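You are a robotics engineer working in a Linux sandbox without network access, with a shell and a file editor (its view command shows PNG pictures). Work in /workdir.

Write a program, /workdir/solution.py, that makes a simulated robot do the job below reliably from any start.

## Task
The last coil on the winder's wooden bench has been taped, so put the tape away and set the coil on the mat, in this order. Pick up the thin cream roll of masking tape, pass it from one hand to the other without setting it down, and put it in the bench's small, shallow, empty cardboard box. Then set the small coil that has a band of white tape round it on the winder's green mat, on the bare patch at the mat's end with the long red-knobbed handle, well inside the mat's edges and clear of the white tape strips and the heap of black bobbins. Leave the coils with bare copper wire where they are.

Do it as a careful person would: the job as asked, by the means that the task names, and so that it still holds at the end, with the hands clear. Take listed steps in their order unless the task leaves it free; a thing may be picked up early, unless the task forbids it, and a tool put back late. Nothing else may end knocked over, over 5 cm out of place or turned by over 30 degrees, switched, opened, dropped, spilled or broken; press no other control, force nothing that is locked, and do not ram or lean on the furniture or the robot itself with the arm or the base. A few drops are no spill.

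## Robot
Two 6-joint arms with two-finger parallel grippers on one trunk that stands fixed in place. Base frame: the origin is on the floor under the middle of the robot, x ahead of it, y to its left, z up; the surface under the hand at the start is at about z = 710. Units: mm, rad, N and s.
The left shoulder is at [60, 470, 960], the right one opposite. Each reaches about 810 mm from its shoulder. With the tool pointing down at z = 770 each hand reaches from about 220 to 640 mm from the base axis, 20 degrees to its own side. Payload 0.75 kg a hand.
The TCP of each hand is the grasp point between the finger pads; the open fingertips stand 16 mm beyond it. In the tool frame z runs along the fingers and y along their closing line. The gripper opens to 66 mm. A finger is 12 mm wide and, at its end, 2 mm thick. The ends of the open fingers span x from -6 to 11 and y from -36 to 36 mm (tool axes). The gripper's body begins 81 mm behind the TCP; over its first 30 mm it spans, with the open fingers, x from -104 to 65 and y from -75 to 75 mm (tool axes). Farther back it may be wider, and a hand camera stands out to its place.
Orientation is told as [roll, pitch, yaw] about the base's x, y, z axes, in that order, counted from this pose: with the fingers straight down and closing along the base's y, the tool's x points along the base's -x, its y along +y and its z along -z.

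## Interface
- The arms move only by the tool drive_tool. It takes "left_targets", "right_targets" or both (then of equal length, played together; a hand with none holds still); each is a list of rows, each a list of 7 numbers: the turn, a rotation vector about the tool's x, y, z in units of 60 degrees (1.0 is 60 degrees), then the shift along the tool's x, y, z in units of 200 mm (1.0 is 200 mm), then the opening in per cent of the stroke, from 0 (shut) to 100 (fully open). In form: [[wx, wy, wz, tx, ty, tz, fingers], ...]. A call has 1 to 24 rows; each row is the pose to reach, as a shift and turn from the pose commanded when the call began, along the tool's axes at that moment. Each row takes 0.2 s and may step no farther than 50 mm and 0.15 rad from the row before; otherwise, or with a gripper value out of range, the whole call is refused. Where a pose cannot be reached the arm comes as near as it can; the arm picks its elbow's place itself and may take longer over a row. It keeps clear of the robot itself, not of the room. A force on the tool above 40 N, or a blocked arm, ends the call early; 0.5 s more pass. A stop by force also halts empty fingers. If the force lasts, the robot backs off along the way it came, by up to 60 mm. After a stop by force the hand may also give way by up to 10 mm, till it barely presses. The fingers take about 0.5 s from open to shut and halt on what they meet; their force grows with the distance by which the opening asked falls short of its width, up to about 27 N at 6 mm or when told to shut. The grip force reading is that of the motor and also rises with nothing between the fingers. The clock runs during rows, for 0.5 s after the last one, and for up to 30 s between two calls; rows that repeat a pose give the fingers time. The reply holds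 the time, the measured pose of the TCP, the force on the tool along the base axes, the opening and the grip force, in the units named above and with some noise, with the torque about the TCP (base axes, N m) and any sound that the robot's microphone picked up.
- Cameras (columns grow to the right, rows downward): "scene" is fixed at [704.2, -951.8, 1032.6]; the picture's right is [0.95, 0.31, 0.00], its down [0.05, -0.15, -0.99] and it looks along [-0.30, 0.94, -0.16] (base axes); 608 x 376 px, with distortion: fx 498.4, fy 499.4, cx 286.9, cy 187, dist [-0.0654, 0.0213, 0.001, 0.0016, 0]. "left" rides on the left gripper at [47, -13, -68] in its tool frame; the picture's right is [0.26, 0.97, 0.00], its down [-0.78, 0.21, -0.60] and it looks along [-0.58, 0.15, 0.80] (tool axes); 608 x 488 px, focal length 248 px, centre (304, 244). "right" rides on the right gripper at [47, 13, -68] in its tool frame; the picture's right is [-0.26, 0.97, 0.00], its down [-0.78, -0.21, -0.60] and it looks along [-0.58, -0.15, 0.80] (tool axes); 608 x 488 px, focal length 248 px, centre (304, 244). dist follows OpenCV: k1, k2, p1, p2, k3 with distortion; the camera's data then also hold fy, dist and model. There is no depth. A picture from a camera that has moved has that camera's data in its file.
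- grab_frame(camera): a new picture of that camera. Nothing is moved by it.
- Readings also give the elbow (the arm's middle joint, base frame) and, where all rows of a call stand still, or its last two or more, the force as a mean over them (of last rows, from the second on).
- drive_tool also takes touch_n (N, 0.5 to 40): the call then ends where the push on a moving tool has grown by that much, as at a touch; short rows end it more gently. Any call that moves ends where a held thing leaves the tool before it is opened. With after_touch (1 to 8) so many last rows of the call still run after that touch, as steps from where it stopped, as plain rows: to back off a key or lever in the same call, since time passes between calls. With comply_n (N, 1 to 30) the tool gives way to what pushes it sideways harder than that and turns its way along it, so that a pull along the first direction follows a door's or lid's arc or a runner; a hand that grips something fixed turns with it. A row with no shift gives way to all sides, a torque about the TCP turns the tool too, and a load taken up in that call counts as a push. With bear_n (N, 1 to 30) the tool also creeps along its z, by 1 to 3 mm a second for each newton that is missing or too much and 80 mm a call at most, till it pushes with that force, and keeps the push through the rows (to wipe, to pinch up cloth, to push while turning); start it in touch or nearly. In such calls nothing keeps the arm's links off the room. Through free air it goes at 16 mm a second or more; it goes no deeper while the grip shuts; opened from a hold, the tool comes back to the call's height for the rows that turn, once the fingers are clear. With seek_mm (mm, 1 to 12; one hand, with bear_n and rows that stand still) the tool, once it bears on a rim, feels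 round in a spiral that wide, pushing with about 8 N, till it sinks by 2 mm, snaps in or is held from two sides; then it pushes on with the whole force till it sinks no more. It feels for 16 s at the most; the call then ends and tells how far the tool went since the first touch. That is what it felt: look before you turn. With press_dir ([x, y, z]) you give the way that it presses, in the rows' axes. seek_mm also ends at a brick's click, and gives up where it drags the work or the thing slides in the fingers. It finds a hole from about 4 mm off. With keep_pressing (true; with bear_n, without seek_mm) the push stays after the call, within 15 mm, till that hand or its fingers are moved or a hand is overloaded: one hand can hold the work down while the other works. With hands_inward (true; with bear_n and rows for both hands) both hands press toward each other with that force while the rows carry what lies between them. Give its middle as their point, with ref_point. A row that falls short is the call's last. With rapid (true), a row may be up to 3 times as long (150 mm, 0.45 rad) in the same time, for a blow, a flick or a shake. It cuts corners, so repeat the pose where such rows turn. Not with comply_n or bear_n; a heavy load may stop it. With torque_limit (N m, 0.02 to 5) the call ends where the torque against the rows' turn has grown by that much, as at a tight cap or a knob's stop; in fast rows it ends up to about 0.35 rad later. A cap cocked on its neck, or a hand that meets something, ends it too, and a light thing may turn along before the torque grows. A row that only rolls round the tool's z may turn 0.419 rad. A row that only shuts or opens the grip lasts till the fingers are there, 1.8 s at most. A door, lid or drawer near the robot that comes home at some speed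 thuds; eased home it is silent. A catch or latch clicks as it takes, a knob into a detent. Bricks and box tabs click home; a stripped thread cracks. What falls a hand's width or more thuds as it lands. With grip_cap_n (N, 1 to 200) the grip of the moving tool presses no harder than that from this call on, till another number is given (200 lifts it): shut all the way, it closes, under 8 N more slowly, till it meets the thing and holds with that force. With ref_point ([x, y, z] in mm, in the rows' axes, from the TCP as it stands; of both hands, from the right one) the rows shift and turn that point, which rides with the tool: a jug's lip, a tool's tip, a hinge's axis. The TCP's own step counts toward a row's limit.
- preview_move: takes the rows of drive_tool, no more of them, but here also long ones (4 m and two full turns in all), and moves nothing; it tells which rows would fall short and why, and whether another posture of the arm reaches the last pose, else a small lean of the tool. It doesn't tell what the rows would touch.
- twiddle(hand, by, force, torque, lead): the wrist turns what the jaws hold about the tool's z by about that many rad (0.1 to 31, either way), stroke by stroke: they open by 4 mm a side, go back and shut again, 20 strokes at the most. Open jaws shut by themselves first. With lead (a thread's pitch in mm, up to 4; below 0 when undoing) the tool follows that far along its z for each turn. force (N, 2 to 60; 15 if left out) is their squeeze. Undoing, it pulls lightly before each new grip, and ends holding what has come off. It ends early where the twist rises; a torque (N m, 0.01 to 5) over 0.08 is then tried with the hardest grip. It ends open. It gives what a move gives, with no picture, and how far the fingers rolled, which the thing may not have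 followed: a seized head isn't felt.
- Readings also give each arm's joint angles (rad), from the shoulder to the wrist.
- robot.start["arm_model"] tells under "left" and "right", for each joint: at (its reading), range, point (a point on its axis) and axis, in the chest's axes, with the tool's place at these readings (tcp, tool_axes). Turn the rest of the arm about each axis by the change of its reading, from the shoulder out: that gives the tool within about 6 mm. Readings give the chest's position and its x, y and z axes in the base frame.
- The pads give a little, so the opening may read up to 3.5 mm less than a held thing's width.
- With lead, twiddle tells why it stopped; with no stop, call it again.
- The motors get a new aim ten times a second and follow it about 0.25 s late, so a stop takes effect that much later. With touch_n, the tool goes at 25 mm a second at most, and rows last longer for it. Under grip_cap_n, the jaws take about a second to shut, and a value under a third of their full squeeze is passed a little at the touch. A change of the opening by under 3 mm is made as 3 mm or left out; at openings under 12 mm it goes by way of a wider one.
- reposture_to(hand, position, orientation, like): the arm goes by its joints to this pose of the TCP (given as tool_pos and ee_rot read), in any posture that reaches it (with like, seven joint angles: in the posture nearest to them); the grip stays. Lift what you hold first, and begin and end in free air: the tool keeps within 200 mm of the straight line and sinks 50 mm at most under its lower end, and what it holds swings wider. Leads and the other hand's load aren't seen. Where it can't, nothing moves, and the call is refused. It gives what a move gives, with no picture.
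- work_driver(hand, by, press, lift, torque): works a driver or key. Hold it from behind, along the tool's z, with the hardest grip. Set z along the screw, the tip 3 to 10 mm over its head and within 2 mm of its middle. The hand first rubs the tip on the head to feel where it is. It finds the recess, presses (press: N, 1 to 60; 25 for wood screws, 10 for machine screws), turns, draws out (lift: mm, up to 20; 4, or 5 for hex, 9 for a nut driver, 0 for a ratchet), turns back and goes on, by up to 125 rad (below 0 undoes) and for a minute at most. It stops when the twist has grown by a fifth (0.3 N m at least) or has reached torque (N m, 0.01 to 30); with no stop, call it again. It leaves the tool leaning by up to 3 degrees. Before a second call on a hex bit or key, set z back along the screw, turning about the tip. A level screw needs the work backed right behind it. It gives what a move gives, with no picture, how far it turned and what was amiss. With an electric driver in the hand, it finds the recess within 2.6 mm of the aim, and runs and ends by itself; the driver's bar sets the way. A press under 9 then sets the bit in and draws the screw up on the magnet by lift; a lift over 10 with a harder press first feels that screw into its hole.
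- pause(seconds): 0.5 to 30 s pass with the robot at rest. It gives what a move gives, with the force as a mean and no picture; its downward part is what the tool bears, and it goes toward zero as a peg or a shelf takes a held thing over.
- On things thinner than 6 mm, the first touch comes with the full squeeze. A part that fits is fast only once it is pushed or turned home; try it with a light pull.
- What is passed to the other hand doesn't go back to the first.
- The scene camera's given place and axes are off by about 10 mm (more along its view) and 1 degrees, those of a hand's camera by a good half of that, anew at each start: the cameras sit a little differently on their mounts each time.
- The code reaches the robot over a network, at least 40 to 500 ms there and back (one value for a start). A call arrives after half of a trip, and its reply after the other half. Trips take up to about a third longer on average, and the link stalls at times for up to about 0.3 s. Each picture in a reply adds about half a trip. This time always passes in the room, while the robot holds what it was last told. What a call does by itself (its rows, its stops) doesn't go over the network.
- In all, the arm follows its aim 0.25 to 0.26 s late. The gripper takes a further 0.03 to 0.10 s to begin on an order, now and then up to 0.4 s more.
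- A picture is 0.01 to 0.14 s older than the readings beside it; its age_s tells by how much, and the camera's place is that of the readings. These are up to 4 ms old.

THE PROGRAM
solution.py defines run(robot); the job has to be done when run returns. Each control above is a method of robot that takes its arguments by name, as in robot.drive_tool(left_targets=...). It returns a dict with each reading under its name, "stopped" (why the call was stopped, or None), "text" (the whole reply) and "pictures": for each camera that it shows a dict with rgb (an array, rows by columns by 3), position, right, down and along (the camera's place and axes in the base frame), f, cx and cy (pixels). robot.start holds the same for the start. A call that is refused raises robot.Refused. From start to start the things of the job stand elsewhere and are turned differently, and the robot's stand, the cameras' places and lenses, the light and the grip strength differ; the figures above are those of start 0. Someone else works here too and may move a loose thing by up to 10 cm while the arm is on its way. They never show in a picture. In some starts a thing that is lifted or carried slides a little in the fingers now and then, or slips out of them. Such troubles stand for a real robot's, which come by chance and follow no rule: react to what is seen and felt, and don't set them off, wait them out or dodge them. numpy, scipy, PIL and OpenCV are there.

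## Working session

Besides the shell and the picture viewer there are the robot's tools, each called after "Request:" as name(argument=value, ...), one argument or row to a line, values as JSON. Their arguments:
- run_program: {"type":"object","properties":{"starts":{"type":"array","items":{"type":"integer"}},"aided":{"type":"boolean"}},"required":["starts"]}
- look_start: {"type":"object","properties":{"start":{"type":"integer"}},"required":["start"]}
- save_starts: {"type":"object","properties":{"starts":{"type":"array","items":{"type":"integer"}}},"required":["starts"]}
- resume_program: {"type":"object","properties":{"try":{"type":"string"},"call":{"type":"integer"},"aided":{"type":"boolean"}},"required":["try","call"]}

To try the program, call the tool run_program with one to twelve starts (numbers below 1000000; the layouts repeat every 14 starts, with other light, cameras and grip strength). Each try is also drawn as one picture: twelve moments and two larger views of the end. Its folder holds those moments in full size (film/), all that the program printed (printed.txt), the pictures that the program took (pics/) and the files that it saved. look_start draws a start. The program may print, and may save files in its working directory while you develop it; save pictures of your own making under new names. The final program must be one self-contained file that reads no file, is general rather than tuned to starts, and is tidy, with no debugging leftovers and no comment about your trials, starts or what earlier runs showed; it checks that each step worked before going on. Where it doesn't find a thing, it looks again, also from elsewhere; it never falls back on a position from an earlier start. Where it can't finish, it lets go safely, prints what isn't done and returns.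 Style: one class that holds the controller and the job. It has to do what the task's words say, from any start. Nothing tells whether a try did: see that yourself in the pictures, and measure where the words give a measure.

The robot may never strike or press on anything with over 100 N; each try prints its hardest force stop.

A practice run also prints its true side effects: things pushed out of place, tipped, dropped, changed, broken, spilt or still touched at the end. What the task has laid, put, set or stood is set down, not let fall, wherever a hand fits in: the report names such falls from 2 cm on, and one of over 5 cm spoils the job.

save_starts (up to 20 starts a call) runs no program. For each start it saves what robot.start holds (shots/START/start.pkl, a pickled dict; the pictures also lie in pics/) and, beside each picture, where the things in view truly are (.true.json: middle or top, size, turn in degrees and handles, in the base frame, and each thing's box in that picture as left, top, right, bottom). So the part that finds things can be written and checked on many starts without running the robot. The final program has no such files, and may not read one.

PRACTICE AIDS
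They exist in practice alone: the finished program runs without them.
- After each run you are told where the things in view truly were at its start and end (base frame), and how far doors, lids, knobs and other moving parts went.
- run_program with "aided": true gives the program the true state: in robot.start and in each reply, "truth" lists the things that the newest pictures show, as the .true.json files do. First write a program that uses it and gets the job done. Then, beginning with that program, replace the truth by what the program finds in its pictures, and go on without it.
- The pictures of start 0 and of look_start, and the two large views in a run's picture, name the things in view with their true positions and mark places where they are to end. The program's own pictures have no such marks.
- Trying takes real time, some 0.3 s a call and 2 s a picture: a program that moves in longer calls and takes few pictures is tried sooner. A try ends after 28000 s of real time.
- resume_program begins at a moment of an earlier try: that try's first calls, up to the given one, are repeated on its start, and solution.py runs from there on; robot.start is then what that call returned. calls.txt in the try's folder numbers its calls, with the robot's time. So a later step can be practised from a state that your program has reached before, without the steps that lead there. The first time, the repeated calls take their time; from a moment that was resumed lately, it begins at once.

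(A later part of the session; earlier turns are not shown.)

```bash
cd /workdir && sed -n 420,830p main.py
```

```text
    def pose(self, name, states=None):
        """Where a hand, a camera or a thing is believed to be."""
        errors = (self.state if states is None else states)[..., self.slots[name]]
        if name in SIDE:
            return self.forward(name, self.joints[name] + errors)
        parent, anchor = self.anchors[name]
        return (self.pose(parent, states) if parent else np.eye(4)) @ anchor @ frame(errors)

    def posture(self, hand):
        """The joint angles that the arm is believed to have truly."""
        return self.joints[hand] + self.state[self.slots[hand]]

    def fuse(self, view, name, fit, noise=0.7):
        """Update the filter with a sighting. False if that contradicts what is known."""
        camera, count, state = view.hand + " camera", len(self.state), self.state
        scatter = noise ** 2 * (np.eye(len(fit.points)) + 0.3 + 0.3 * fit.normals @ fit.normals.T)
        for _ in range(4):
            trials = state + 1e-5 * np.eye(count + 1, count, -1)
            local = inv(self.pose(camera, trials)) @ self.pose(name, trials)
            miss = ((pixels(view, apply(local, fit.points)) - fit.found) * fit.normals).sum(-1)
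            slopes = (miss[1:] - miss[0]).T / 1e-5
            surprise = slopes @ (state - self.state) - miss[0]
            weight = inv(slopes @ self.cov @ slopes.T + scatter)
            gain = self.cov @ slopes.T @ weight
            state = self.state + gain @ surprise
        if not surprise @ weight @ surprise < 25 + 0.6 * len(surprise):
            return False
        keep = np.eye(count) - gain @ slopes
        self.state, self.cov = state, keep @ self.cov @ keep.T + gain @ scatter @ gain.T
        view.pose = self.pose(camera)
        return True

    def level(self, view, pose, height):
        """A seen pose laid flat, and slid along the line of sight to a height over the bench."""
        eye = view.pose[:3, 3]
        ray = pose[:3, 3] - eye
        place = eye + ray * (self.pose("bench")[2, 3] + height - eye[2]) / ray[2]
        return shift(*place) @ spin("z", np.arctan2(pose[1, 0], pose[0, 0]))

    def settle(self, view, name, fit, height, noise=0.7):
        """Fuse a sighting of a resting thing; if it is not where it was, it has been moved."""
        if name in self.anchors and self.fuse(view, name, fit, noise):
            return True
        before = self.state.copy(), self.cov.copy(), dict(self.slots), dict(self.anchors)
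        spread = (80, 80, 0.3, 0.002, 0.002, 0.3 if name in ("box", "mat") else 0.002)
        self.admit(name, "bench", inv(self.pose("bench")) @ self.level(view, fit.pose, height), spread)
        if self.fuse(view, name, fit, noise):
            return True
        self.state, self.cov, self.slots, self.anchors = before
        return False

    # ------------------------------------------------------------ looking

    def take_view(self, hand, picture=None):
        """A hand camera's picture, with its believed pose and the part the fingers leave clear."""
        picture = picture or self.robot.grab_frame(camera=hand)["pictures"][hand]
        tool = self.read_camera(picture) @ inv(self.anchors[hand + " camera"][1])
        self.joints[hand] = self.inverse(hand, tool)[0]
        self.loosen(hand, 0.0006)
        rgb = cv2.GaussianBlur(np.asarray(picture["rgb"], np.float32), (0, 0), 0.7)
        grey = rgb.mean(2)
        view = SimpleNamespace(
            hand=hand, pose=self.pose(hand + " camera"), focal=picture["f"], seen=set(),
            centre=np.array([picture["cx"], picture["cy"]]) - 0.5, rgb=rgb, grey=grey,
            colour=np.log(rgb + 30) @ np.float32([[0.33, 3, 0], [0.33, -3, 2], [0.33, 0, -2]]),
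            light=np.log(grey + 40), clear=np.zeros_like(grey), coils=[],
            green=((rgb[..., 1] - rgb[..., 0]) / (rgb[..., 1] + 40)).clip(0))
        width = self.width(hand)
        if width > STROKE - 1:
            for side in (-1, 1):
                fit = find_fingertip(view, inv(view.pose) @ self.pose(hand), side)
                if fit:
                    self.fuse(view, hand, fit, 1.2)
        view.clear[4:-4, 4:-4] = 1
        for side, part in itertools.product((-1, 1), FINGER_PARTS):
            corners = [(x, side * (width / 2 + y), z) for z, span, thick in part for x in span for y in (-1, thick)]
            hide(view, self.pose(hand), np.array(corners))
        return view

    def look(self, hand, picture=None):
        """Take a picture and update all that it shows. Its field seen names those things."""
        view = self.take_view(hand, picture)
        held = "roll" in self.load.values()
        if held:
            self.see_held_roll(view)
        self.see_mat(view)
        if "mat" in self.anchors:
            if not held:
                self.see_on_bench(view, "roll", ROLL_HEIGHT, (260, 380), (0.0,))
            self.see_on_bench(view, "box", BOX_HEIGHT, (220, 330), all_round(90)[:45])
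            if not self.load[hand]:
                self.see_coils(view)
        return view

    def see_mat(self, view):
        if "mat" in self.anchors:
            fit = find_outline(view, "mat", self.pose("mat"), (60, 60), np.linspace(-0.1, 0.1, 21))
            known = fit and self.fuse(view, "mat", fit, 2.0)
        else:
            plane = self.pose("bench") @ shift(580, -330, MAT_HEIGHT)
            fit = find_outline(view, "mat", plane, (150, 220), np.linspace(-0.25, 0.25, 41))
            known = fit and fit.good[:16].sum() >= 5 and self.settle(view, "mat", fit, MAT_HEIGHT, 2.0)
        if known:
            view.seen.add("mat")

    def see_on_bench(self, view, name, height, half, yaws):
        """Look for a thing where it was, then on all of the bench that lies before the mat."""
        noise = {"roll": 0.7, "box": 1.2}[name]
        if name in self.anchors:
            fit = find_outline(view, name, self.pose(name), (10, 10), (0.0,), expected=True)
            if fit and self.fuse(view, name, fit, noise):
                view.seen.add(name)
                return
        plane = self.pose("mat") @ shift(-170, 290, height - MAT_HEIGHT)
        fit = find_outline(view, name, plane, half, yaws)
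        if fit and name == "roll" and self.in_box(self.level(view, fit.pose, height)):
            height += BOX_FLOOR
        if fit and self.settle(view, name, fit, height, noise):
            view.seen.add(name)

    def see_held_roll(self, view):
        """Follow the held roll, which may slide in the fingers, and mark what it covers."""
        fit = find_held_roll(view, self.pose("roll"))
        self.loosen("roll", np.multiply(HELD, 0.4))
        if fit.good.sum() >= max(25, 0.78 * fit.shown.sum()) and self.fuse(view, "roll", fit, 1.5):
            view.seen.add("roll")
        piece = np.array(list(itertools.product((ROLL_INNER - 2, ROLL_OUTER + 2), (-5, 5), (1, -ROLL_HEIGHT - 1))))
        for turn in spin("z", all_round(36)):
            hide(view, self.pose("roll"), apply(turn, piece) * [1, SQUASH, 1])

    def in_box(self, pose):
        if "box" not in self.anchors:
            return False
        x, y, _ = (inv(self.pose("box")) @ pose)[:3, 3]
        return abs(x) < BOX_LENGTH and abs(y) < BOX_WIDTH

    def see_coils(self, view):
        """Note the coils in view: small patches on the bench that are not the wood's colour."""
        step, plane = 1.5, self.pose("mat") @ shift(-185, 300, COIL_HEIGHT / 2 - MAT_HEIGHT)
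        grid, where = chart(view, plane, (215, 400), step)
        top, clear = read(view.rgb, where), read(view.clear, where) > 0.99
        clear &= norm(apply(plane, grid) - view.pose[:3, 3], axis=2) < 2.6 * (view.pose - plane)[2, 3]
        if clear.sum() < 2000:
            return
        wood = self.wood.setdefault(view.hand, np.median(top[clear], 0))
        top[~clear] = np.median(top[clear], 0)
        around = cv2.medianBlur(top.mean(2).astype(np.uint8), 51)
        tint = (top + 4) / (wood + 4)
        odd = (tint[..., 2] > 1.25 * tint[..., 0]) | (tint[..., 0] > 1.3 * tint[..., 1])
        odd = (odd | (top.mean(2) < 0.5 * around)).astype(np.uint8)
        odd = cv2.morphologyEx(cv2.morphologyEx(odd, cv2.MORPH_CLOSE, disc(2)), cv2.MORPH_OPEN, disc(5))
        inner = cv2.erode(clear.astype(np.uint8), disc(1))
        for contour in cv2.findContours(odd, cv2.RETR_LIST, cv2.CHAIN_APPROX_NONE)[0]:
            (j, i), size, _ = cv2.minAreaRect(contour)
            whole = inner[contour[:, 0, 1], contour[:, 0, 0]].mean() > 0.9
            if whole and odd[int(i), int(j)] and 17 < step * min(size) < 38 and step * max(size) < 75:
                self.note_coil(view, plane @ shift(*grid[int(i), int(j)]))

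    def note_coil(self, view, middle):
        top, score = match_coil(view, middle @ shift(z=COIL_HEIGHT / 2), 9)
        upright = score > 0.6
        pose = top if upright else middle @ shift(z=COIL_HEIGHT / 2)
        coil = min(self.coils, key=lambda known: gap(known.pose, pose), default=None)
        if coil is None or gap(coil.pose, pose) > 24:
            coil = SimpleNamespace(copper=0.5, detail=0.0)
            self.coils.append(coil)
        coil.pose, coil.upright, coil.score = pose, upright, score
        view.coils.append(coil)
        if upright:
            self.judge_winding(view, coil)

    def judge_winding(self, view, coil):
        """Keep the share of copper on a coil's barrel from the view that shows most of it."""
        eye = view.pose[:3, 3] - coil.pose[:3, 3]
        hidden = 2.5 + 4.5 * eye[2] / max(norm(eye[:2]), 1)
        depths = np.arange(max(hidden, 5), 13.5, 0.5)
        detail = len(depths) * 0.5 * view.focal * norm(eye[:2]) / norm(eye) ** 2
        if detail > coil.detail:
            ways = spin("z", np.arctan2(eye[1], eye[0]) + np.linspace(-0.7, 0.7, 9))[:, :3, 0]
            barrel = coil.pose[:3, 3] + 10.5 * ways - depths[:, None, None] * [0, 0, 1]
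            tint = (read(view.rgb, pixels(view, apply(inv(view.pose), barrel))) + 2) / self.wood[view.hand]
            coil.copper, coil.detail = np.mean(tint[..., 0] > 1.1 * tint[..., 1]), detail

    def viewpoints(self, hand):
        side = SIDE[hand]
        return [shift(x, side * y, z) @ pointing(-side * heading, tilt) for x, y, z, heading, tilt in (
            (370, 320, 1000, 0.0, -0.3), (380, 150, 970, 0.6, -0.28), (460, 230, 960, 0.2, -0.1),
            (310, 50, 960, 1.0, -0.15), (330, 330, 900, 0.9, -0.1), (440, 80, 880, 0.3, 0.2))]

    def search(self, name, hands):
        """Look from one place after another until a thing shows."""
        for hand in hands:
            self.park(OTHER[hand])
            for pose in self.viewpoints(hand):
                self.travel(hand, pose)
                if name in self.look(hand).seen:
                    return
        raise RuntimeError(f"the {name} was not found")

    # ------------------------------------------------------------ keeping clear

    def obstacles(self):
        """Blocks (pose, low corner, high corner) that stand for the room; the bench is the first."""
        blocks = [(self.pose("bench"), (0, -700, -50), (1200, 900, 0)),
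                  (np.eye(4), (-150, -625, 770), (172, 625, 835))]
        for arm in self.arms.values():
            blocks.append((shift(*arm.shoulder), (-70, -70, -130), (70, 70, 40)))
        if "mat" in self.anchors:
            parts = [((-6, -3, -18), (300, 603, 0)), ((125, 15, 0), (300, 585, 45)),
                     ((145, -50, -90), (450, 0, 215)), ((165, 0, 90), (450, 650, 250)),
                     ((190, -200, 150), (400, -20, 350)), ((60, 630, 60), (400, 950, 350)),
                     ((-140, 640, -90), (145, 875, 55))]
            parts += [((86, y - 18, 120), (200, y + 18, 162)) for y in range(74, 600, 100)]
            blocks += [(self.pose("mat"), low, high) for low, high in parts]
        if "box" in self.anchors:
            for half in (self.pose("box"), self.pose("box") @ spin("z", np.pi)):
                blocks += [(half, (BOX_LENGTH, -75, -BOX_HEIGHT), (BOX_LENGTH + 18, 75, 1)),
                           (half, (-92, BOX_WIDTH, -BOX_HEIGHT), (92, BOX_WIDTH + 22, 1))]
        return blocks

    def spheres(self, hand, joints, opening):
        """Balls that cover the fingers (the first eight), hand, forearm and load."""
        balls = [(x, side * (opening / 2 + y), z, radius) for side in (-1, 1) for x, y, z, radius in
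                 ((4, 2, 10, 7), (4, 5, -8, 12), (3, 9, -30, 19), (0, 10, -58, 23))]
        balls += [(0, y, -96, 27) for y in (-50, -25, 0, 25, 50)]
        balls += [(-50, 0, -112, 20), (-85, 0, -110, 31), (51, -13 * SIDE[hand], -76, 19)]
        balls += [(0, 0, z, 37) for z in (-135, -170, -200)]
        if self.load[hand] == "roll":
            middle = self.held(hand) @ shift(z=-ROLL_HEIGHT / 2)
            balls += [(*point, 6) for point in apply(middle, ROLL_WALL * RADII[::3])]
        balls = np.array(balls, float)
        forearm = np.array([(0, 0, z, 34) for z in (0, 60, 120, 170, 215, 260)], float)
        centres = np.concatenate([apply(self.forward(hand, joints), balls[:, :3]),
                                  apply(self.elbow(hand, joints), forearm[:, :3])], -2)
        return centres, np.r_[balls[:, 3], forearm[:, 3]]

    def clearance(self, hand, joints, opening, surface=None, target=None):
        """How far postures keep from all else. Fingers may come to the height surface."""
        centres, radii = self.spheres(hand, joints, opening)
        blocks = self.obstacles()
        blocks += [(coil.pose, (-15, -15, -COIL_HEIGHT), (15, 15, 3))
                   for coil in self.coils if coil is not target]
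        other = OTHER[hand]
        others, sizes = self.spheres(other, self.posture(other), self.width(other))
        points = centres.reshape(-1, 3)
        nearest = (cdist(others, points) - sizes[:, None])[sizes > 6].min(0)
        for pose, *corners in blocks:
            low, high = (corners + pose[:3, 3] @ pose[:3, :3])[..., None]
            outside = abs(pose[:3, :3].T @ points.T - (low + high) / 2) - (high - low) / 2
            distance = norm(outside.clip(0), axis=0) + outside.max(0).clip(None, 0)
            if surface is not None and pose[2, 3] + corners[1][2] < surface + 1:
                distance.reshape(-1, len(radii))[:, radii < 13] = np.inf
            nearest = np.minimum(nearest, distance)
        return (nearest.reshape(centres.shape[:-1]) - radii).min(-1)

    def rate(self, hand, poses, opening, surface=None, target=None):
        """How good tool poses are; below zero they are out of reach or touch something."""
        joints, slack = self.inverse(hand, np.asarray(poses))
        room = self.clearance(hand, joints, opening, surface, target)
        merit = 40 + np.minimum(room, 22) + 60 * np.minimum(slack, 0.2)
        merit -= 1.5 * abs(joints[..., [3, 5]]).sum(-1)
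        return np.where((room > 2) & (slack > 0), merit, merit - 200)

    @staticmethod
    def best(options, merits, what):
        if np.max(merits) < 0:
            raise RuntimeError(f"there is no free way to {what}")
        return options[int(np.argmax(merits))]

    # ------------------------------------------------------------ moving

    def width(self, hand):
        return self.reading[hand + "_grip_width"]

    def note_reply(self, reply):
        self.reading = reply
        for hand in SIDE:
            joints = self.inverse(hand, self.read_tool(hand))[0]
            self.loosen(hand, 0.0015 * min(abs(joints - self.joints[hand]).max(), 1))
            self.joints[hand] = joints

    def fix_aim(self, hand):
        """Command the pose that the hand is in, so that the rows have a known origin."""
        tool = self.read_tool(hand)
        self.aim[hand], self.trim[hand] = self.inverse(hand, tool)[0], np.zeros(6)
        try:
            self.note_reply(self.robot.reposture_to(
                hand=hand, position=self.reading[hand + "_tool_pos"],
                orientation=self.reading[hand + "_ee_rot"], like=self.reading[hand + "_joint angles"]))
        except self.robot.Refused:
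            pass

    def send(self, hand, aims, openings):
        """Drive through motor aims (joint angles), one a row."""
        for first in range(0, len(aims), 24):
            part = slice(first, first + 24)
            steps = inv(self.forward(hand, self.aim[hand])) @ self.forward(hand, np.array(aims[part]))
            rows = np.c_[Rotation.from_matrix(steps[:, :3, :3]).as_rotvec() / np.radians(60),
                         steps[:, :3, 3] / 200, np.clip(np.array(openings[part]) / STROKE * 100, 0, 100)]
            self.note_reply(self.robot.drive_tool(**{hand + "_targets": rows.tolist()}))
            self.aim[hand], self.opening[hand] = aims[part][-1], openings[part][-1]
            stopped = self.reading["stopped"]
            if stopped:
                self.fix_aim(hand)
                raise RuntimeError(f"the {hand} hand was stopped: {stopped}")

    def lead(self, hand, joints, way):
        """How far the aim has to lie from the joints to beat friction and sag, going that way."""
        arm = self.arms[hand]
        reach = arm.upper * np.sin(joints[1] + arm.bend) + arm.fore * np.sin(joints[1] + joints[2])
        sag = np.array([0, -0.052 * reach, -6.5, 0, 0, 0])
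        friction = np.array([3.5, 0.047 * reach, 8.5, 4, 5.5, 6])
        return (sag + way * friction) / 1000 + self.trim[hand]

    def follow(self, hand, path, pace, touching=False):
        """Move through true postures, by at most pace mm a row, easing in and out."""
        turns = abs(np.diff(path, axis=0))
        lengths = np.maximum(norm(np.diff(self.forward(hand, path)[:, :3, 3], axis=0), axis=1),
                             250 * norm(turns, axis=1))
        marks = np.r_[0, np.cumsum(lengths + 1e-6)]
        times = np.linspace(0, np.pi, int(1.5 * marks[-1] / pace) + 3)
        goals = np.array([np.interp(marks[-1] * (1 - np.cos(times)) / 2, marks, angles)
                          for angles in path.T]).T - self.state[self.slots[hand]]
        lead, corners = self.aim[hand] - goals[0], []
        for goal, step in zip(goals[1:], np.diff(goals, axis=0)):
            lead = lead + (self.lead(hand, goal, np.sign(step)) - lead) * (1 - np.exp(-abs(step) / 0.002))
            corners.append(goal + lead)
        aims = [self.aim[hand]]
        for corner in corners + [corners[-1], corners[-1], goals[-1] + self.lead(hand, goals[-1], 0)]:
            step = inv(self.forward(hand, aims[-1])) @ self.forward(hand, corner)
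            size = max(norm(step[:3, 3]) / 45, Rotation.from_matrix(step[:3, :3]).magnitude() / 0.135)
            aims += list(np.linspace(aims[-1], corner, int(size) + 2)[1:])
        self.send(hand, aims[1:], [self.opening[hand]] * (len(aims) - 1))
        if not touching:
            self.trim[hand] += 0.5 * np.clip(goals[-1] - self.joints[hand], -0.02, 0.02)
        self.check_load(hand)

    def legs(self, hand, pose):
        """Short ways out from a pose, as postures: none, and the freest to each of four heights."""
        part = np.linspace(0, 1, 12)
        shapes = np.array([np.c_[np.outer(np.minimum(haste * part, 1), (x, y)), part ** haste, np.zeros((12, 3))]
                           for x in (-90, -55, -25, 0, 45) for y in (-60, 0, 60) for haste in (1, 2.5)])
        legs = [self.inverse(hand, np.array([pose] * 12))[0]]
        for rise in (20, 60, 115, 170):
            paths, slack = self.inverse(hand, frame(shapes * [1, 1, rise, 0, 0, 0]) @ pose)
            room = self.clearance(hand, paths, self.width(hand))
            merits = np.minimum(room, 30).min(1) + np.minimum(room, 30).mean(1) + np.minimum(room[:, -1], 80) / 8
            merits -= norm(shapes[:, -1, :2], axis=1) / 15
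            usable = (slack.min(1) >= min(slack[0, 0], 0) - 0.05) & (abs(np.diff(paths, axis=1)).max((1, 2)) < 0.5)
            if usable.any():
                legs.append(paths[usable][merits[usable].argmax()])
        return legs

    def slide(self, hand, pose, pace=12, touching=False):
        """Move straight to a pose nearby."""
        step = inv(self.pose(hand)) @ pose
        values = np.r_[step[:3, 3], Rotation.from_matrix(step[:3, :3]).as_rotvec()]
        path, slack = self.inverse(hand, self.pose(hand) @ frame(np.linspace(0, 1, 12)[:, None] * values))
        if abs(np.diff(path, axis=0)).max() > 0.5 or slack[-1] < min(slack[0], -0.15):
            raise RuntimeError(f"the {hand} arm is at the end of its reach")
        self.follow(hand, path, pace, touching)

    def travel(self, hand, pose):
        """Go to a pose by the joints, rising and bending toward rest as needed to keep clear."""
        if self.inverse(hand, pose)[1] < -0.15:
            raise RuntimeError(f"the {hand} arm is at the end of its reach")
        rest, paths = self.inverse(hand, self.viewpoints(hand)[0])[0], []
        for out, back, bend in itertools.product(self.legs(hand, self.pose(hand)), self.legs(hand, pose), (0, 0.4, 1)):
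            middle = (out[-1] + back[-1]) / 2
            middle[:3] += bend * (rest - middle)[:3]
            paths.append(np.r_[out, np.linspace(out[-1], middle, 15), np.linspace(middle, back[-1], 15), back[::-1]])
        room = self.clearance(hand, np.array(paths), self.width(hand))
        wanted = np.minimum(30, np.minimum(room[0, 0] + 2 * np.arange(-11, 43).clip(0),
                                           room[0, -1] + 2 * np.arange(42, -12, -1).clip(0)))
        merits = 100 + (room - wanted).min(1) - 3 * abs(np.diff(paths, axis=1)).sum((1, 2))
        merits[room.min(1) < min(3, wanted.min() - 3)] = -1
        self.follow(hand, self.best(paths, merits, "the next pose"), 30)

    def park(self, hand):
        rest = self.viewpoints(hand)[0]
        if gap(self.pose(hand), rest) > 30:
            self.travel(hand, rest)

    def grip(self, hand, opening):
        """Move the fingers gently, with the arm at rest."""
        width = self.width(hand)
        openings = list(np.linspace(width, opening, int(abs(opening - width) / 12) + 2)[1:]) + [opening] * 2
        self.send(hand, [self.aim[hand]] * len(openings), openings)

    def holds(self, hand, name):
        low, high = {"roll": (3, 13), "coil": (14, 33), None: (0, 0)}[name]
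        return self.opening[hand] == 0 and low < self.width(hand) < high

    def held(self, hand):
        """The pose of a hand's load in its tool frame."""
        return inv(self.pose(hand)) @ self.pose(self.load[hand])

    def check_load(self, hand):
        if self.load[hand] and not self.holds(hand, self.load[hand]):
            raise RuntimeError(f"the {self.load[hand]} is not in the {hand} hand")

    def close_on(self, hand, name, held):
        """Shut the fingers; from here on the thing's estimate rides with this hand."""
        self.grip(hand, 0)
        if not self.holds(hand, name):
            raise RuntimeError(f"the {hand} hand missed the {name}")
        self.admit(name, hand, held, HELD)
        self.load[hand] = name

    def close_on_roll(self, hand):
        """Grip the roll's wall. Its frame is then in the face that this hand's camera sees."""
```

```bash
cd /workdir && sed -n 830,1300p main.py; cat devtail.py dev/inj_coil.py
```

```text
        """Grip the roll's wall. Its frame is then in the face that this hand's camera sees."""
        held = inv(self.pose(hand)) @ self.pose("roll")
        if held[2, 2] > 0:
            held = held @ OTHER_FACE
        x, y, z = held[:3, 3]
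        self.close_on(hand, "roll", shift(x, np.sign(y) * SQUASH * ROLL_WALL, z)
                      @ spin("y", np.arctan2(held[0, 2], held[2, 2])))

    def let_go(self, hand, opening):
        name, self.load[hand] = self.load[hand], None
        if name and self.anchors[name][0] == hand:
            del self.anchors[name]
        self.grip(hand, opening)

    def recover(self):
        """After a failed step, open the hands that hold nothing, drawn back from what is near."""
        for hand in SIDE:
            if self.opening[hand] < STROKE and not self.holds(hand, self.load[hand]):
                self.let_go(hand, min(max(self.opening[hand], self.width(hand) + 14), STROKE))
                here, back = self.rate(hand, self.pose(hand) @ [shift(), shift(z=-70)], STROKE)
                if back > max(here + 3, 0):
                    self.slide(hand, self.pose(hand) @ shift(z=-70))
                self.grip(hand, STROKE)

    def put_down(self, hand):
        """Set what a hand holds on a free part of the bench."""
        name, bench = self.load[hand], self.pose("bench")
        height = {"roll": ROLL_HEIGHT + 4, "coil": COIL_HEIGHT}[name]
        grasp = inv(self.held(hand))
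        poses = np.array([bench @ shift(x, SIDE[hand] * y, height) @ spin("z", yaw) @ grasp
                          for x in (330, 390, 450) for y in (100, 170, 240, 310) for yaw in all_round(12)])
        pose = self.best(poses, self.rate(hand, poses, 44, bench[2, 3]), "a free part of the bench")
        self.travel(hand, shift(z=50) @ pose)
        self.slide(hand, pose, 6, touching=True)
        self.let_go(hand, 44)
        self.slide(hand, shift(z=50) @ pose)

    # ------------------------------------------------------------ the tape

    def roll_grasps(self, hand):
        """Grasps across the roll's wall, relative to its middle, and their merits."""
        options = np.array(list(itertools.product(all_round(48), (-1, 1), (0, 0.2, 0.4, 0.55), (0, 0.15))))
        grasps = np.array([spin("z", heading) @ shift(0, side * ROLL_WALL, -ROLL_HEIGHT)
                           @ spin("x", -side * lean) @ pinch(0, tilt) for heading, side, tilt, lean in options])
        poses = shift(*self.pose("roll")[:3, 3]) @ grasps
        merits = self.rate(hand, [poses, shift(z=70) @ poses], 36, self.pose("bench")[2, 3]).min(0)
        return grasps, merits - options[:, 2:] @ [20, 45]

    def box_places(self, hand, held):
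        """Tool poses, relative to the box, that lay a roll so held on its floor; their merits."""
        box, places, leans = self.pose("box"), [], []
        outward = unit((box[:3, 3] - self.arms[hand].shoulder) * [1, 1, 0]) @ box[:3, :3]
        lowest = np.r_[apply(held @ shift(z=-ROLL_HEIGHT), ROLL_OUTER * RADII),
                       FINGERTIP[1:3] * [1, 0, 1]]
        for yaw, lean in itertools.product(all_round(24), (0, 0.12, 0.25, 0.4, 0.55)):
            tool = frame(np.r_[0, 0, 0, lean * np.cross(outward, [0, 0, 1])]) @ spin("z", yaw) @ inv(held)
            x, y = -unit(tool[:2, 3]) * [11, -3]
            places.append(shift(x, y, BOX_FLOOR - BOX_HEIGHT - apply(tool, lowest)[:, 2].min()) @ tool)
            leans.append(lean)
        poses = box @ np.array(places)
        merits = self.rate(hand, [poses, shift(z=100) @ poses], 18, self.pose("bench")[2, 3]).min(0)
        return places, merits - 50 * np.array(leans)

    def taker_side(self, hand):
        """The side of its fingers on which a hand best holds the roll for the box; its merit."""
        merit, side = max((self.box_places(hand, inv(self.taking(side, 0)))[1].max(), side)
                          for side in (-1, 1))
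        return side, merit

    @staticmethod
    def taking(side, heading):
        """The taker's grasp, relative to the face of the roll that it comes from."""
        return shift(z=-ROLL_HEIGHT - 4) @ pinch(heading, 0) @ shift(y=side * SQUASH * ROLL_WALL)

    def choose_giver(self):
        merits = [min(self.roll_grasps(hand)[1].max(), self.taker_side(OTHER[hand])[1] + 12)
                  - SIDE[hand] * self.pose("roll")[1, 3] / 50 for hand in SIDE]
        return self.best(list(SIDE), merits, "the roll and the box")

    def straddle_roll(self, hand):
        """Come down on the roll's wall, looking at each step; start over if it is moved."""
        for _ in range(4):
            planned = self.pose("roll")
            grasp = self.best(*self.roll_grasps(hand), "the roll")
            self.travel(hand, shift(*planned[:3, 3]) @ shift(z=70) @ grasp)
            for height in (35, 16, 0):
                if "roll" not in self.look(hand).seen:
                    raise RuntimeError("the roll is no longer where it was")
                if gap(self.pose("roll"), planned) > 12:
                    break
                if self.opening[hand] != 36:
                    self.grip(hand, 36)
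                goal = shift(*self.pose("roll")[:3, 3]) @ shift(z=height) @ grasp
                self.slide(hand, goal, 6, touching=height == 0)
            else:
                return goal
        raise RuntimeError("the roll keeps moving")

    def pick_roll(self, hand):
        """Grip the thin roll with the fingertips resting on the bench, and lift it."""
        goal = self.straddle_roll(hand)
        self.grip(hand, 18)
        self.slide(hand, shift(z=-3) @ goal, 3, touching=True)
        self.close_on_roll(hand)
        self.slide(hand, shift(z=30) @ self.pose(hand))
        self.look(hand)

    def meeting(self, giver, taker):
        """The giver's pose for the pass, and the taker's grasp from the roll's other face."""
        held, side = self.held(giver), self.taker_side(taker)[0]
        grasp = max((OTHER_FACE @ self.taking(side, heading) for heading in (0, np.pi)),
                    key=lambda pose: gap(pose, inv(held)))
        rolls = np.array([shift(x, 0, z) @ spin("x", SIDE[taker] * np.pi / 2) @ spin("z", turn)
                          for x in (340, 400) for z in (890, 930, 970) for turn in all_round(16)])
        gives, takes = rolls @ inv(held), rolls @ grasp
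        merits = (self.rate(giver, [gives, gives @ shift(z=-60)], 30).min(0)
                  + self.rate(taker, [takes, takes @ shift(z=-60)], 36).min(0))
        merits += 10 * takes[:, 2, 0] - (rolls[:, 2, 3] - 890) / 20
        return self.best(gives, merits, "pass the roll"), grasp

    def pass_roll(self, giver, taker):
        pose, grasp = self.meeting(giver, taker)
        self.travel(giver, pose)
        self.travel(taker, self.pose("roll") @ grasp @ shift(z=-65))
        for distance in (40, 22, 0):
            if "roll" not in self.look(taker).seen:
                self.look(giver)
            self.check_load(giver)
            if self.opening[taker] != 36:
                self.grip(taker, 36)
            self.slide(taker, self.pose("roll") @ grasp @ shift(z=-distance), 6)
        self.close_on_roll(taker)
        self.let_go(giver, 32)
        self.slide(giver, self.pose(giver) @ shift(z=-60))
        self.check_load(taker)
        self.taker = taker
        self.grip(giver, STROKE)

    def box_stands_at(self, pose):
        corners = OUTLINES["box"][::16, :3]
        return abs(apply(self.pose("box"), corners) - apply(pose, corners)).max() < 12

    def hold_over_box(self, hand):
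        """Bring the roll over the box, following that if it is moved. Gives the place's number."""
        checked = False
        for _ in range(5):
            planned = self.pose("box")
            places, merits = self.box_places(hand, self.held(hand))
            number = self.best(range(len(places)), merits, "the box")
            self.park(OTHER[hand])
            above = [shift(z=z) @ planned @ places[number] @ shift(x) for x, z in ((25, 155), (15, 125), (0, 100))]
            self.travel(hand, self.best(above, np.sign(self.rate(hand, above, 18)), "the box"))
            seen = "box" in self.look(hand).seen or checked
            if seen and self.box_stands_at(planned):
                self.slide(hand, shift(z=95) @ self.pose("box") @ places[number])
                seen = "box" in self.look(hand).seen or checked
                if seen and self.box_stands_at(planned):
                    return number
            if not seen:
                self.search("box", (hand, OTHER[hand]))
            checked = self.box_stands_at(planned)
        raise RuntimeError("the box keeps moving")

    def lay_roll(self, hand):
        """Lower the held roll to the box's floor, open a little and rise."""
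        number = self.hold_over_box(hand)
        place = self.pose("box") @ self.box_places(hand, self.held(hand))[0][number]
        self.slide(hand, shift(z=75) @ place, 6)
        self.slide(hand, shift(z=1) @ place, 8, touching=True)
        self.let_go(hand, 20)
        self.slide(hand, shift(z=110) @ self.pose(hand))
        self.grip(hand, STROKE)

    def put_tape_away(self):
        """Go on from wherever the roll is until it is seen in the box."""
        hand = next((hand for hand in SIDE if self.load[hand] == "roll"), None)
        if hand is None:
            if "roll" not in self.anchors:
                self.search("roll", ("right", "left"))
            if self.taker and self.in_box(self.pose("roll")):
                return
            for each in SIDE:
                self.park(each)
            hand = self.taker or self.choose_giver()
            try:
                self.pick_roll(hand)
            finally:
                if not self.load[hand]:
                    del self.anchors["roll"]
        if not self.taker:
            self.pass_roll(hand, OTHER[hand])
        self.park(OTHER[self.taker])
        self.lay_roll(self.taker)
        if "roll" not in self.look(self.taker).seen:
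            self.search("roll", (self.taker, OTHER[self.taker]))
        if not self.in_box(self.pose("roll")):
            raise RuntimeError("the roll is not in the box")

    # ------------------------------------------------------------ the coil

    def inspect(self, coil):
        """Look at a coil's barrel from the side. False if it is not there or out of reach."""
        poses = [shift(*coil.pose[:3, 3]) @ spin("z", heading) @ shift(-back, 0, up) @ pointing(0, tilt)
                 for heading in all_round(16) for back, up, tilt in ((70, 35, 0), (40, 45, 0.35), (100, 90, 0.35))]
        hand = "right" if coil.pose[1, 3] < 80 else "left"
        self.park(OTHER[hand])
        merits = self.rate(hand, poses, STROKE)
        if merits.max() < 0:
            return False
        self.travel(hand, poses[merits.argmax()])
        coil.copper, coil.detail = 0.5, 0.0
        return any(seen is coil for seen in self.look(hand).coils)

    def find_taped_coil(self):
        """The coil whose barrel shows tape instead of copper."""
        for hand, pose in [(hand, pose) for hand in ("right", "left") for pose in self.viewpoints(hand)]:
            for coil in sorted(self.coils, key=lambda coil: coil.copper):
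                if not coil.upright or coil.detail > 4 and coil.copper > 0.4:
                    continue
                if not self.inspect(coil):
                    self.coils = [known for known in self.coils if known is not coil]
                elif coil.detail > 2 and coil.copper < 0.3:
                    return coil
            self.park(OTHER[hand])
            self.travel(hand, pose)
            self.look(hand)
        raise RuntimeError("the taped coil was not found")

    def find_bare_spot(self, hand):
        """The nearest place at the mat's handle end with 50 mm of plain green all round."""
        end = (80, 130)
        for back, heading, tilt in ((45, 2.6, -0.5), (110, 0.0, 0.0), (90, 0.4, 0.0)):
            self.travel(hand, self.pose("mat") @ shift(-back, 90, 125) @ pointing(heading, tilt))
            view = self.look(hand)
            _, where = chart(view, self.pose("mat") @ shift(*end), end, 2)
            bare = np.pad(read(view.green * view.clear, where) > 0.2, 1).astype(np.uint8)
            spots = 2 * np.argwhere(cv2.distanceTransform(bare, cv2.DIST_L2, 5)[1:-1, 1:-1] >= 25)
            if len(spots) and spots[0, 0] < 65:
                return spots[spots[:, 0] < spots[0, 0] + 7].mean(0)
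        raise RuntimeError("the mat's bare patch was not found")

    def plan_coil(self, hand, coil):
        """A grasp relative to the coil's top, and that top's goal relative to the mat."""
        yaw = np.arctan2(coil.pose[1, 0], coil.pose[0, 0])
        mat, plans, merits = self.pose("mat"), [], []
        goals = np.array([shift(*self.bare_spot + [x, y], COIL_HEIGHT) @ spin("z", heading)
                          for x in (-8, 0) for y in (-15, 0, 15) for heading in all_round(24)])
        turns = all_round(24)
        for tilt in (-0.5, -0.35, -0.2, 0, 0.2, 0.35, 0.5, 0.6):
            grasp = shift(6 * np.tan(tilt), 0, 3 - COIL_HEIGHT) @ pinch(0, tilt)
            picks = shift(*coil.pose[:3, 3]) @ spin("z", yaw + turns) @ grasp
            pick = self.rate(hand, [picks, shift(z=50) @ picks], 50, self.pose("bench")[2, 3], coil).min(0)
            pick -= 10 * abs(np.sin(2 * turns))
            places = mat @ goals @ grasp
            place = self.rate(hand, [places, shift(z=25) @ places, places @ shift(z=-45)], 44, mat[2, 3]).min(0)
            place -= norm(goals[:, :2, 3] - self.bare_spot, axis=1) / 8
            plans.append((yaw + turns[pick.argmax()], grasp, goals[place.argmax()]))
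            merits.append(pick.max() + place.max() - 8 * abs(tilt) - 5 * (tilt < 0))
        return self.best(plans, merits, "take the coil to the mat")

    def sight_coil(self, hand, coil):
        """Look at the coil from close by and fuse its middle."""
        view = self.look(hand)
        if not any(seen is coil for seen in view.coils):
            raise RuntimeError("the coil is no longer where it was")
        found = pixels(view, apply(inv(view.pose) @ coil.pose, np.zeros((2, 3))))
        fit = SimpleNamespace(pose=coil.pose, points=np.zeros((2, 3)), found=found, normals=np.eye(2))
        self.settle(view, "coil", fit, COIL_HEIGHT, 1.2)

    def pick_coil(self, hand):
        coil = self.find_taped_coil()
        self.park(OTHER[hand])
        heading, grasp, self.coil_goal = self.plan_coil(hand, coil)
        self.travel(hand, shift(*coil.pose[:3, 3]) @ shift(z=55) @ spin("z", heading) @ grasp)
        for height in (28, 0):
            self.sight_coil(hand, coil)
            if height == 0:
                self.grip(hand, 50)
            self.slide(hand, shift(*self.pose("coil")[:3, 3]) @ shift(z=height) @ spin("z", heading) @ grasp, 6)
        held = inv(self.pose(hand)) @ shift(*self.pose("coil")[:3, 3]) @ spin("z", heading)
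        held[1, 3] = 0
        self.close_on(hand, "coil", held)
        self.coils = [known for known in self.coils if known is not coil]
        self.slide(hand, shift(z=45) @ self.pose(hand))

    def set_coil(self, hand):
        """Stand the held coil on the mat, open and draw back."""
        place = self.coil_goal @ inv(self.held(hand))
        self.travel(hand, shift(-70, 0, 45) @ self.pose("mat") @ place)
        self.look(hand)
        self.slide(hand, shift(z=25) @ self.pose("mat") @ place)
        self.slide(hand, shift(z=10) @ self.pose("mat") @ place, 5)
        self.slide(hand, shift(z=-4) @ self.pose("mat") @ place, 3, touching=True)
        self.let_go(hand, 44)
        self.slide(hand, self.pose(hand) @ shift(z=-45), 8)
        self.grip(hand, STROKE)

    def put_coil_on_mat(self):
        """Go on from wherever the coil is until it is seen standing on the bare patch."""
        hand = "right"
        if self.bare_spot is None:
            self.park(OTHER[hand])
            self.bare_spot = self.find_bare_spot(hand)
        if self.load[hand] != "coil":
            self.pick_coil(hand)
        self.set_coil(hand)
        for _ in range(3):
            goal = self.pose("mat") @ self.coil_goal
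            top, score = match_coil(self.take_view(hand), goal, 25)
            if score > 0.55 and gap(top, goal) < 22:
                return
            self.slide(hand, shift(-25, 0, 8) @ self.pose(hand))
        raise RuntimeError("the coil is not seen standing on the bare patch")

    # ------------------------------------------------------------ the job

    def survey(self):
        """Calibrate both arms on the bench's things and find the mat and the box."""
        for hand in ("left", "right"):
            self.park(hand)
        for hand in ("right", "left"):
            self.look(hand)
            self.travel(hand, self.viewpoints(hand)[1])
            self.look(hand)
            self.park(hand)
        for name, hands in (("mat", ("right", "left")), ("box", ("left", "right"))):
            if name not in self.anchors:
                self.search(name, hands)

    def clear_hands(self):
        """Set down whatever is still held, and leave both hands open and at rest."""
        self.recover()
        for hand in sorted(SIDE, key=lambda hand: bool(self.load[hand])):
            if self.load[hand]:
                self.put_down(hand)
            self.park(hand)

    def attempt(self, step):
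        """Run a step until it works. Gives the last trouble, or None."""
        trouble = None
        for _ in range(6):
            try:
                if trouble:
                    self.recover()
                step()
                return None
            except (RuntimeError, self.robot.Refused) as error:
                trouble = str(error)
                print("Trouble:", trouble)
        return trouble

    def run(self):
        for hand in ("right", "left"):
            self.look(hand, self.robot.start["pictures"][hand])
        self.coils = []
        for hand in SIDE:
            self.fix_aim(hand)
        steps = ((self.survey, "the tape is not put away and the coil is not on the mat"),
                 (self.put_tape_away, "the tape is not put away and the coil is not on the mat"),
                 (self.put_coil_on_mat, "the coil is not on the mat"))
        for step, undone in steps:
            trouble = self.attempt(step)
            if trouble:
                print(f"Not done: {undone} ({trouble}).")
                break
        else:
            print("Done: the tape is in the box and the taped coil is on the mat.")
        self.attempt(self.clear_hands)


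def run(robot):
    TapeAndCoilJob(robot).run()


# ===================== practice tail =====================
import pickle as _pickle, time as _time, traceback as _tb, functools as _ft
np.set_printoptions(precision=1, suppress=True, linewidth=170)
_NAMES = {'started masking tape roll': 'roll', 'empty packing box': 'box', 'green mat': 'mat', 'taped coil': 'coil'}


import builtins as _b
def _p(*a):
    with open('trace.txt', 'a') as f: _b.print(*a, file=f)
def print(*a):
    _b.print(*a); _p(*a)


class _Rec:
    def __init__(s, robot):
        s.r, s.start, s.Refused, s.log, s.truth, s.npic = robot, robot.start, robot.Refused, [], {}, 0
        s.note(robot.start); s.snaps = []

    def note(s, rep):
        if 'truth' in rep:
            t = rep['truth']; t = t['things'] if isinstance(t, dict) else t
            s.truth = {_NAMES[x['name']]: x for x in t if x['name'] in _NAMES}

    def pack(s, rep):
        rep = dict(rep)
        if rep.get('pictures'):
            rep['pictures'] = {c: dict(p, rgb=cv2.imencode('.png', np.asarray(p['rgb'], np.uint8))[1]) for c, p in rep['pictures'].items()}
        return rep

    def __getattr__(s, n):
        def f(**k):
            try:
                rep = getattr(s.r, n)(**k)
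            except s.Refused as e:
                s.log.append((n, k, str(e))); _p('   REFUSED', n, e); raise
            s.log.append((n, k, s.pack(rep))); s.note(rep)
            return rep
        return f


def _trace(J, rec):
    def state():
        return f"[{len(rec.log)} t={J.reading['time']:.0f}]"

    def wrap(n, after=None):
        g = getattr(J, n)
        def f(*a, **k):
            if not after: _p(state(), n.upper(), *[x for x in a if isinstance(x, str)])
            if n == 'look':
                snap = _pickle.dumps({x: y for x, y in J.__dict__.items() if x not in ('robot', 'reading') and not callable(y)})
            out = g(*a, **k)
            if n == 'look':
                rec.snaps.append((len(rec.log), a[0], snap, {x: y for x, y in J.reading.items() if x != 'pictures'}))
            if after: after(out, *a, **k)
            return out
        setattr(J, n, f)

    def errs():
        o = []
        for n, t in rec.truth.items():
            if n in J.anchors:
                off = {'roll': -4, 'box': -35, 'coil': -9.5, 'mat': 0}[n]
                tr = np.array(t['top']) - [55, 95, 0] if n == 'mat' else np.array(t['centre'])
                o.append(f"{n}{(J.pose(n) @ shift(z=off))[:3, 3] - tr}" + (f"tilt{t['tilt']}" if t.get('tilt') else ''))
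        return o

    def looked(v, hand, *a):
        held = ''
        if 'roll' in J.anchors and J.anchors['roll'][0] in SIDE:
            H = inv(J.pose(J.anchors['roll'][0])) @ J.pose('roll'); held = f"held {H[:3, 3]} n {np.degrees(H[:2, 2])}"
        _p(state(), '  look', hand, sorted(v.seen), *errs(), 'z%.1f' % J.pose('bench')[2, 3], held,
              *[f"c{c.pose[:2, 3]}{c.score:.2f}/{c.copper if c.copper is None else round(c.copper, 2)}/{c.detail:.0f}" for c in v.coils])

    def moved(out, hand, path, pace, touching=False):
        e = J.pose(hand)[:3, 3] - J.forward(hand, path[-1])[:3, 3]
        _p(state(), '  move', hand, J.pose(hand)[:3, 3], 'miss', e, 'F', J.reading[hand + '_contact_force'], 'w', J.width(hand), 'T' * touching, J.reading.get('sound', ''))

    def gripped(out, hand, opening):
        _p(state(), '  grip', hand, opening, '->', J.width(hand), J.reading[hand + '_finger_force'], 'F', J.reading[hand + '_contact_force'])
    wrap('look', looked); wrap('follow', moved); wrap('grip', gripped)
    for n in ('survey', 'search', 'pick_roll', 'pass_roll', 'lay_roll', 'inspect', 'pick_coil', 'set_coil', 'recover'):
        if hasattr(J, n): wrap(n)


def run(robot):
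    rec = _Rec(robot)
    t0 = _time.process_time()
    try:
        J = TapeAndCoilJob(rec)
        _trace(J, rec)
        globals().get('_inject', lambda *a: 0)(J, rec)
        J.run()
    except Exception:
        print(_tb.format_exc())
    finally:
        _p('cpu %.0f s' % (_time.process_time() - t0))
        _pickle.dump((rec.pack(robot.start), rec.log, rec.snaps), open('log.pkl', 'wb'))


def _inject(J, rec):
    rng = np.random.default_rng(int(abs(rec.start['left_tool_pos'][0]) * 10))
    J.put_tape_away = lambda: None
    follow, left = J.follow, [4]
    def f(hand, path, pace, touching=False):
        if J.load[hand] == 'coil' and pace == 30 and left[0]:
            left[0] -= 1
            P = J.forward(hand, path)[:, :3, 3]; k = max(2, np.argmax(P[:, 2] > rng.uniform(790, 860)))
            follow(hand, path[:k], pace); _p('DROP at', P[k])
            J.send(hand, [J.aim[hand]] * 6, [30, 30, 30, 0, 0, 0]); J.check_load(hand)
        follow(hand, path, pace, touching)
    J.follow = f
    find = J.find_taped_coil
    def g():
        J.park('right'); J.look('right')
        t = rec.truth.get('coil'); _p('TRUE', t)
        if t and 30 < t.get('tilt', 0) < 150:
            for h, back, up in ((0, 0, 60), (2.4, 0, 60), (0.5, 0, 110)):
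                P = shift(*t['centre']) @ shift(z=up) @ pointing(h, -0.5)
                if J.rate('right', P, 66) > 0: J.travel('right', P); J.look('right')
            raise SystemError
        return find()
    J.find_taped_coil = g
```

```bash
cd /workdir && ls runs | tail -8; for s in 0 5 8; do echo == $s; grep -n -E "DROP|TRUE|Trouble" runs/014_start$s/trace.txt | head -8 | cut -c1-330; done; ls runs/014_start0
```

```text
013_start3301
013_start4520
013_start500013
013_start54321
013_start7777
014_start0
014_start5
014_start8
== 0
19:TRUE {'name': 'taped coil', 'centre': [428.0, -291.0, 719.0], 'size': [26.0, 24.0, 19.0], 'yaw': -122.0, 'tilt': 0, 'foot_top_z': [710.0, 729.0]}
33:DROP at [ 546.5 -310.8  860.4]
34:Trouble: the coil is not in the right hand
41:TRUE {'name': 'taped coil', 'centre': [636.0, -157.0, 719.0], 'size': [26.0, 24.0, 19.0], 'yaw': -95.0, 'tilt': 180, 'foot_top_z': [710.0, 729.0]}
70:Trouble: the taped coil was not found
74:TRUE {'name': 'taped coil', 'centre': [636.0, -157.0, 719.0], 'size': [26.0, 24.0, 19.0], 'yaw': -95.0, 'tilt': 180, 'foot_top_z': [710.0, 729.0]}
101:Trouble: the taped coil was not found
105:TRUE {'name': 'taped coil', 'centre': [636.0, -157.0, 719.0], 'size': [26.0, 24.0, 19.0], 'yaw': -95.0, 'tilt': 180, 'foot_top_z': [710.0, 729.0]}
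== 5
19:TRUE {'name': 'taped coil', 'centre': [328.0, -194.0, 719.0], 'size': [26.0, 24.0, 19.0], 'yaw': 169.0, 'tilt': 0, 'foot_top_z': [710.0, 729.0]}
33:DROP at [ 435.8 -189.3  821. ]
34:Trouble: the coil is not in the right hand
41:TRUE {'name': 'taped coil', 'centre': [393.0, -135.0, 724.0], 'size': [26.0, 24.0, 19.0], 'yaw': -141.0, 'tilt': 156, 'foot_top_z': [710.0, 737.0]}
70:Trouble: the taped coil was not found
74:TRUE {'name': 'taped coil', 'centre': [393.0, -135.0, 724.0], 'size': [26.0, 24.0, 19.0], 'yaw': -141.0, 'tilt': 156, 'foot_top_z': [710.0, 737.0]}
101:Trouble: the taped coil was not found
105:TRUE {'name': 'taped coil', 'centre': [393.0, -135.0, 724.0], 'size': [26.0, 24.0, 19.0], 'yaw': -141.0, 'tilt': 156, 'foot_top_z': [710.0, 737.0]}
== 8
19:TRUE {'name': 'taped coil', 'centre': [478.0, -316.0, 719.0], 'size': [26.0, 24.0, 19.0], 'yaw': -5.0, 'tilt': 0, 'foot_top_z': [710.0, 729.0]}
33:DROP at [ 447.3 -314.8  803.2]
34:Trouble: the coil is not in the right hand
41:TRUE {'name': 'taped coil', 'centre': [538.0, -241.0, 719.0], 'size': [26.0, 24.0, 19.0], 'yaw': -5.0, 'tilt': 0, 'foot_top_z': [710.0, 729.0]}
45:Trouble: there is no free way to take the coil to the mat
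50:TRUE {'name': 'taped coil', 'centre': [538.0, -241.0, 719.0], 'size': [26.0, 24.0, 19.0], 'yaw': -5.0, 'tilt': 0, 'foot_top_z': [710.0, 729.0]}
54:Trouble: there is no free way to take the coil to the mat
59:TRUE {'name': 'taped coil', 'centre': [538.0, -241.0, 719.0], 'size': [26.0, 24.0, 19.0], 'yaw': -5.0, 'tilt': 0, 'foot_top_z': [710.0, 729.0]}
calls.txt
film
film.png
log.pkl
pics
printed.txt
solution.py
trace.txt
```

```bash
cd /workdir && grep -n -B14 -A10 "Trouble" runs/013_start100001/trace.txt | cut -c1-220; grep -n -i "left the tool" -r runs/*/calls.txt | cut -c1-300
```

```text
15-[14 t=37]   move left [425.1  74.9 792.3] miss [-1.5  1.1 -3.8] F [5.6, -6.6, -3.4] w 65.9  
16-[15 t=37]   look left ['roll'] z709.0 
17-[16 t=40]   grip left 36 -> 35.8 0.1 F [3.6, -4.2, -3.6]
18-[17 t=43]   move left [427.2  73.3 759.9] miss [-0.3  0.2 -0. ] F [-2.1, 1.0, -2.0] w 35.8  
19-[18 t=43]   look left ['roll'] z708.7 
20-[19 t=46]   move left [427.   73.5 738.4] miss [-0.5  0.4 -2.2] F [13.5, -15.7, -3.7] w 35.8  
21-[20 t=46]   look left ['roll'] z708.5 
22-[21 t=48]   move left [427.9  72.4 724.4] miss [ 0.3 -0.5 -0.1] F [12.5, -13.7, -4.9] w 35.8 T 
23-[22 t=50]   grip left 18 -> 17.9 0.0 F [15.4, -16.3, -3.3]
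24-[23 t=52]   move left [428.3  72.2 725.1] miss [ 0.7 -0.7  3.7] F [-13.4, 13.3, 1.2] w 18.2 T 
25-[24 t=53]   grip left 0 -> 5.4 27.2 F [-5.7, 5.2, 0.8]
26-[25 t=55]   move left [427.6  73.  757.2] miss [-0.9  1.   1.7] F [-8.2, 7.2, -0.9] w 5.4  
27-[26 t=55]   look left ['roll'] z708.5 held [ 4.  36.6  9.4] n [ 0.1 -1. ]
28-[26 t=55] PASS_ROLL left right
29:Trouble: the left hand was stopped: stopped in row 18 (left hand): the held thing left the tool; the commanded pose is now the measured one
30-[28 t=62] RECOVER
31-[29 t=63]   grip left 14.0 -> 13.4 0.0 F [0.8, -2.0, 3.8]
32-[30 t=65]   grip left 66.0 -> 65.9 0.1 F [7.0, -4.8, 5.9]
33-[30 t=65] SEARCH roll
34-[32 t=72]   move left [ 370.6  320.9 1001.5] miss [0.6 0.9 1.5] F [7.9, -2.3, 3.3] w 65.9  
35-[33 t=74]   move right [ 369.7 -320.7  999.2] miss [-0.3 -0.7 -0.8] F [9.1, 2.4, 0.7] w 65.9  
36-[34 t=74]   look right ['box', 'mat', 'roll'] z708.4  c[ 272.2 -208.7]0.77/0.5/0 c[ 253.3 -317.1]0.80/0.5/0
37-[34 t=74] PICK_ROLL left
38-[35 t=80]   move left [452.9  59.7 789.6] miss [-0.8 -0.4 -6.3] F [14.1, -13.4, -3.0] w 65.9  
39-[36 t=80]   look left ['roll'] z708.5 
```

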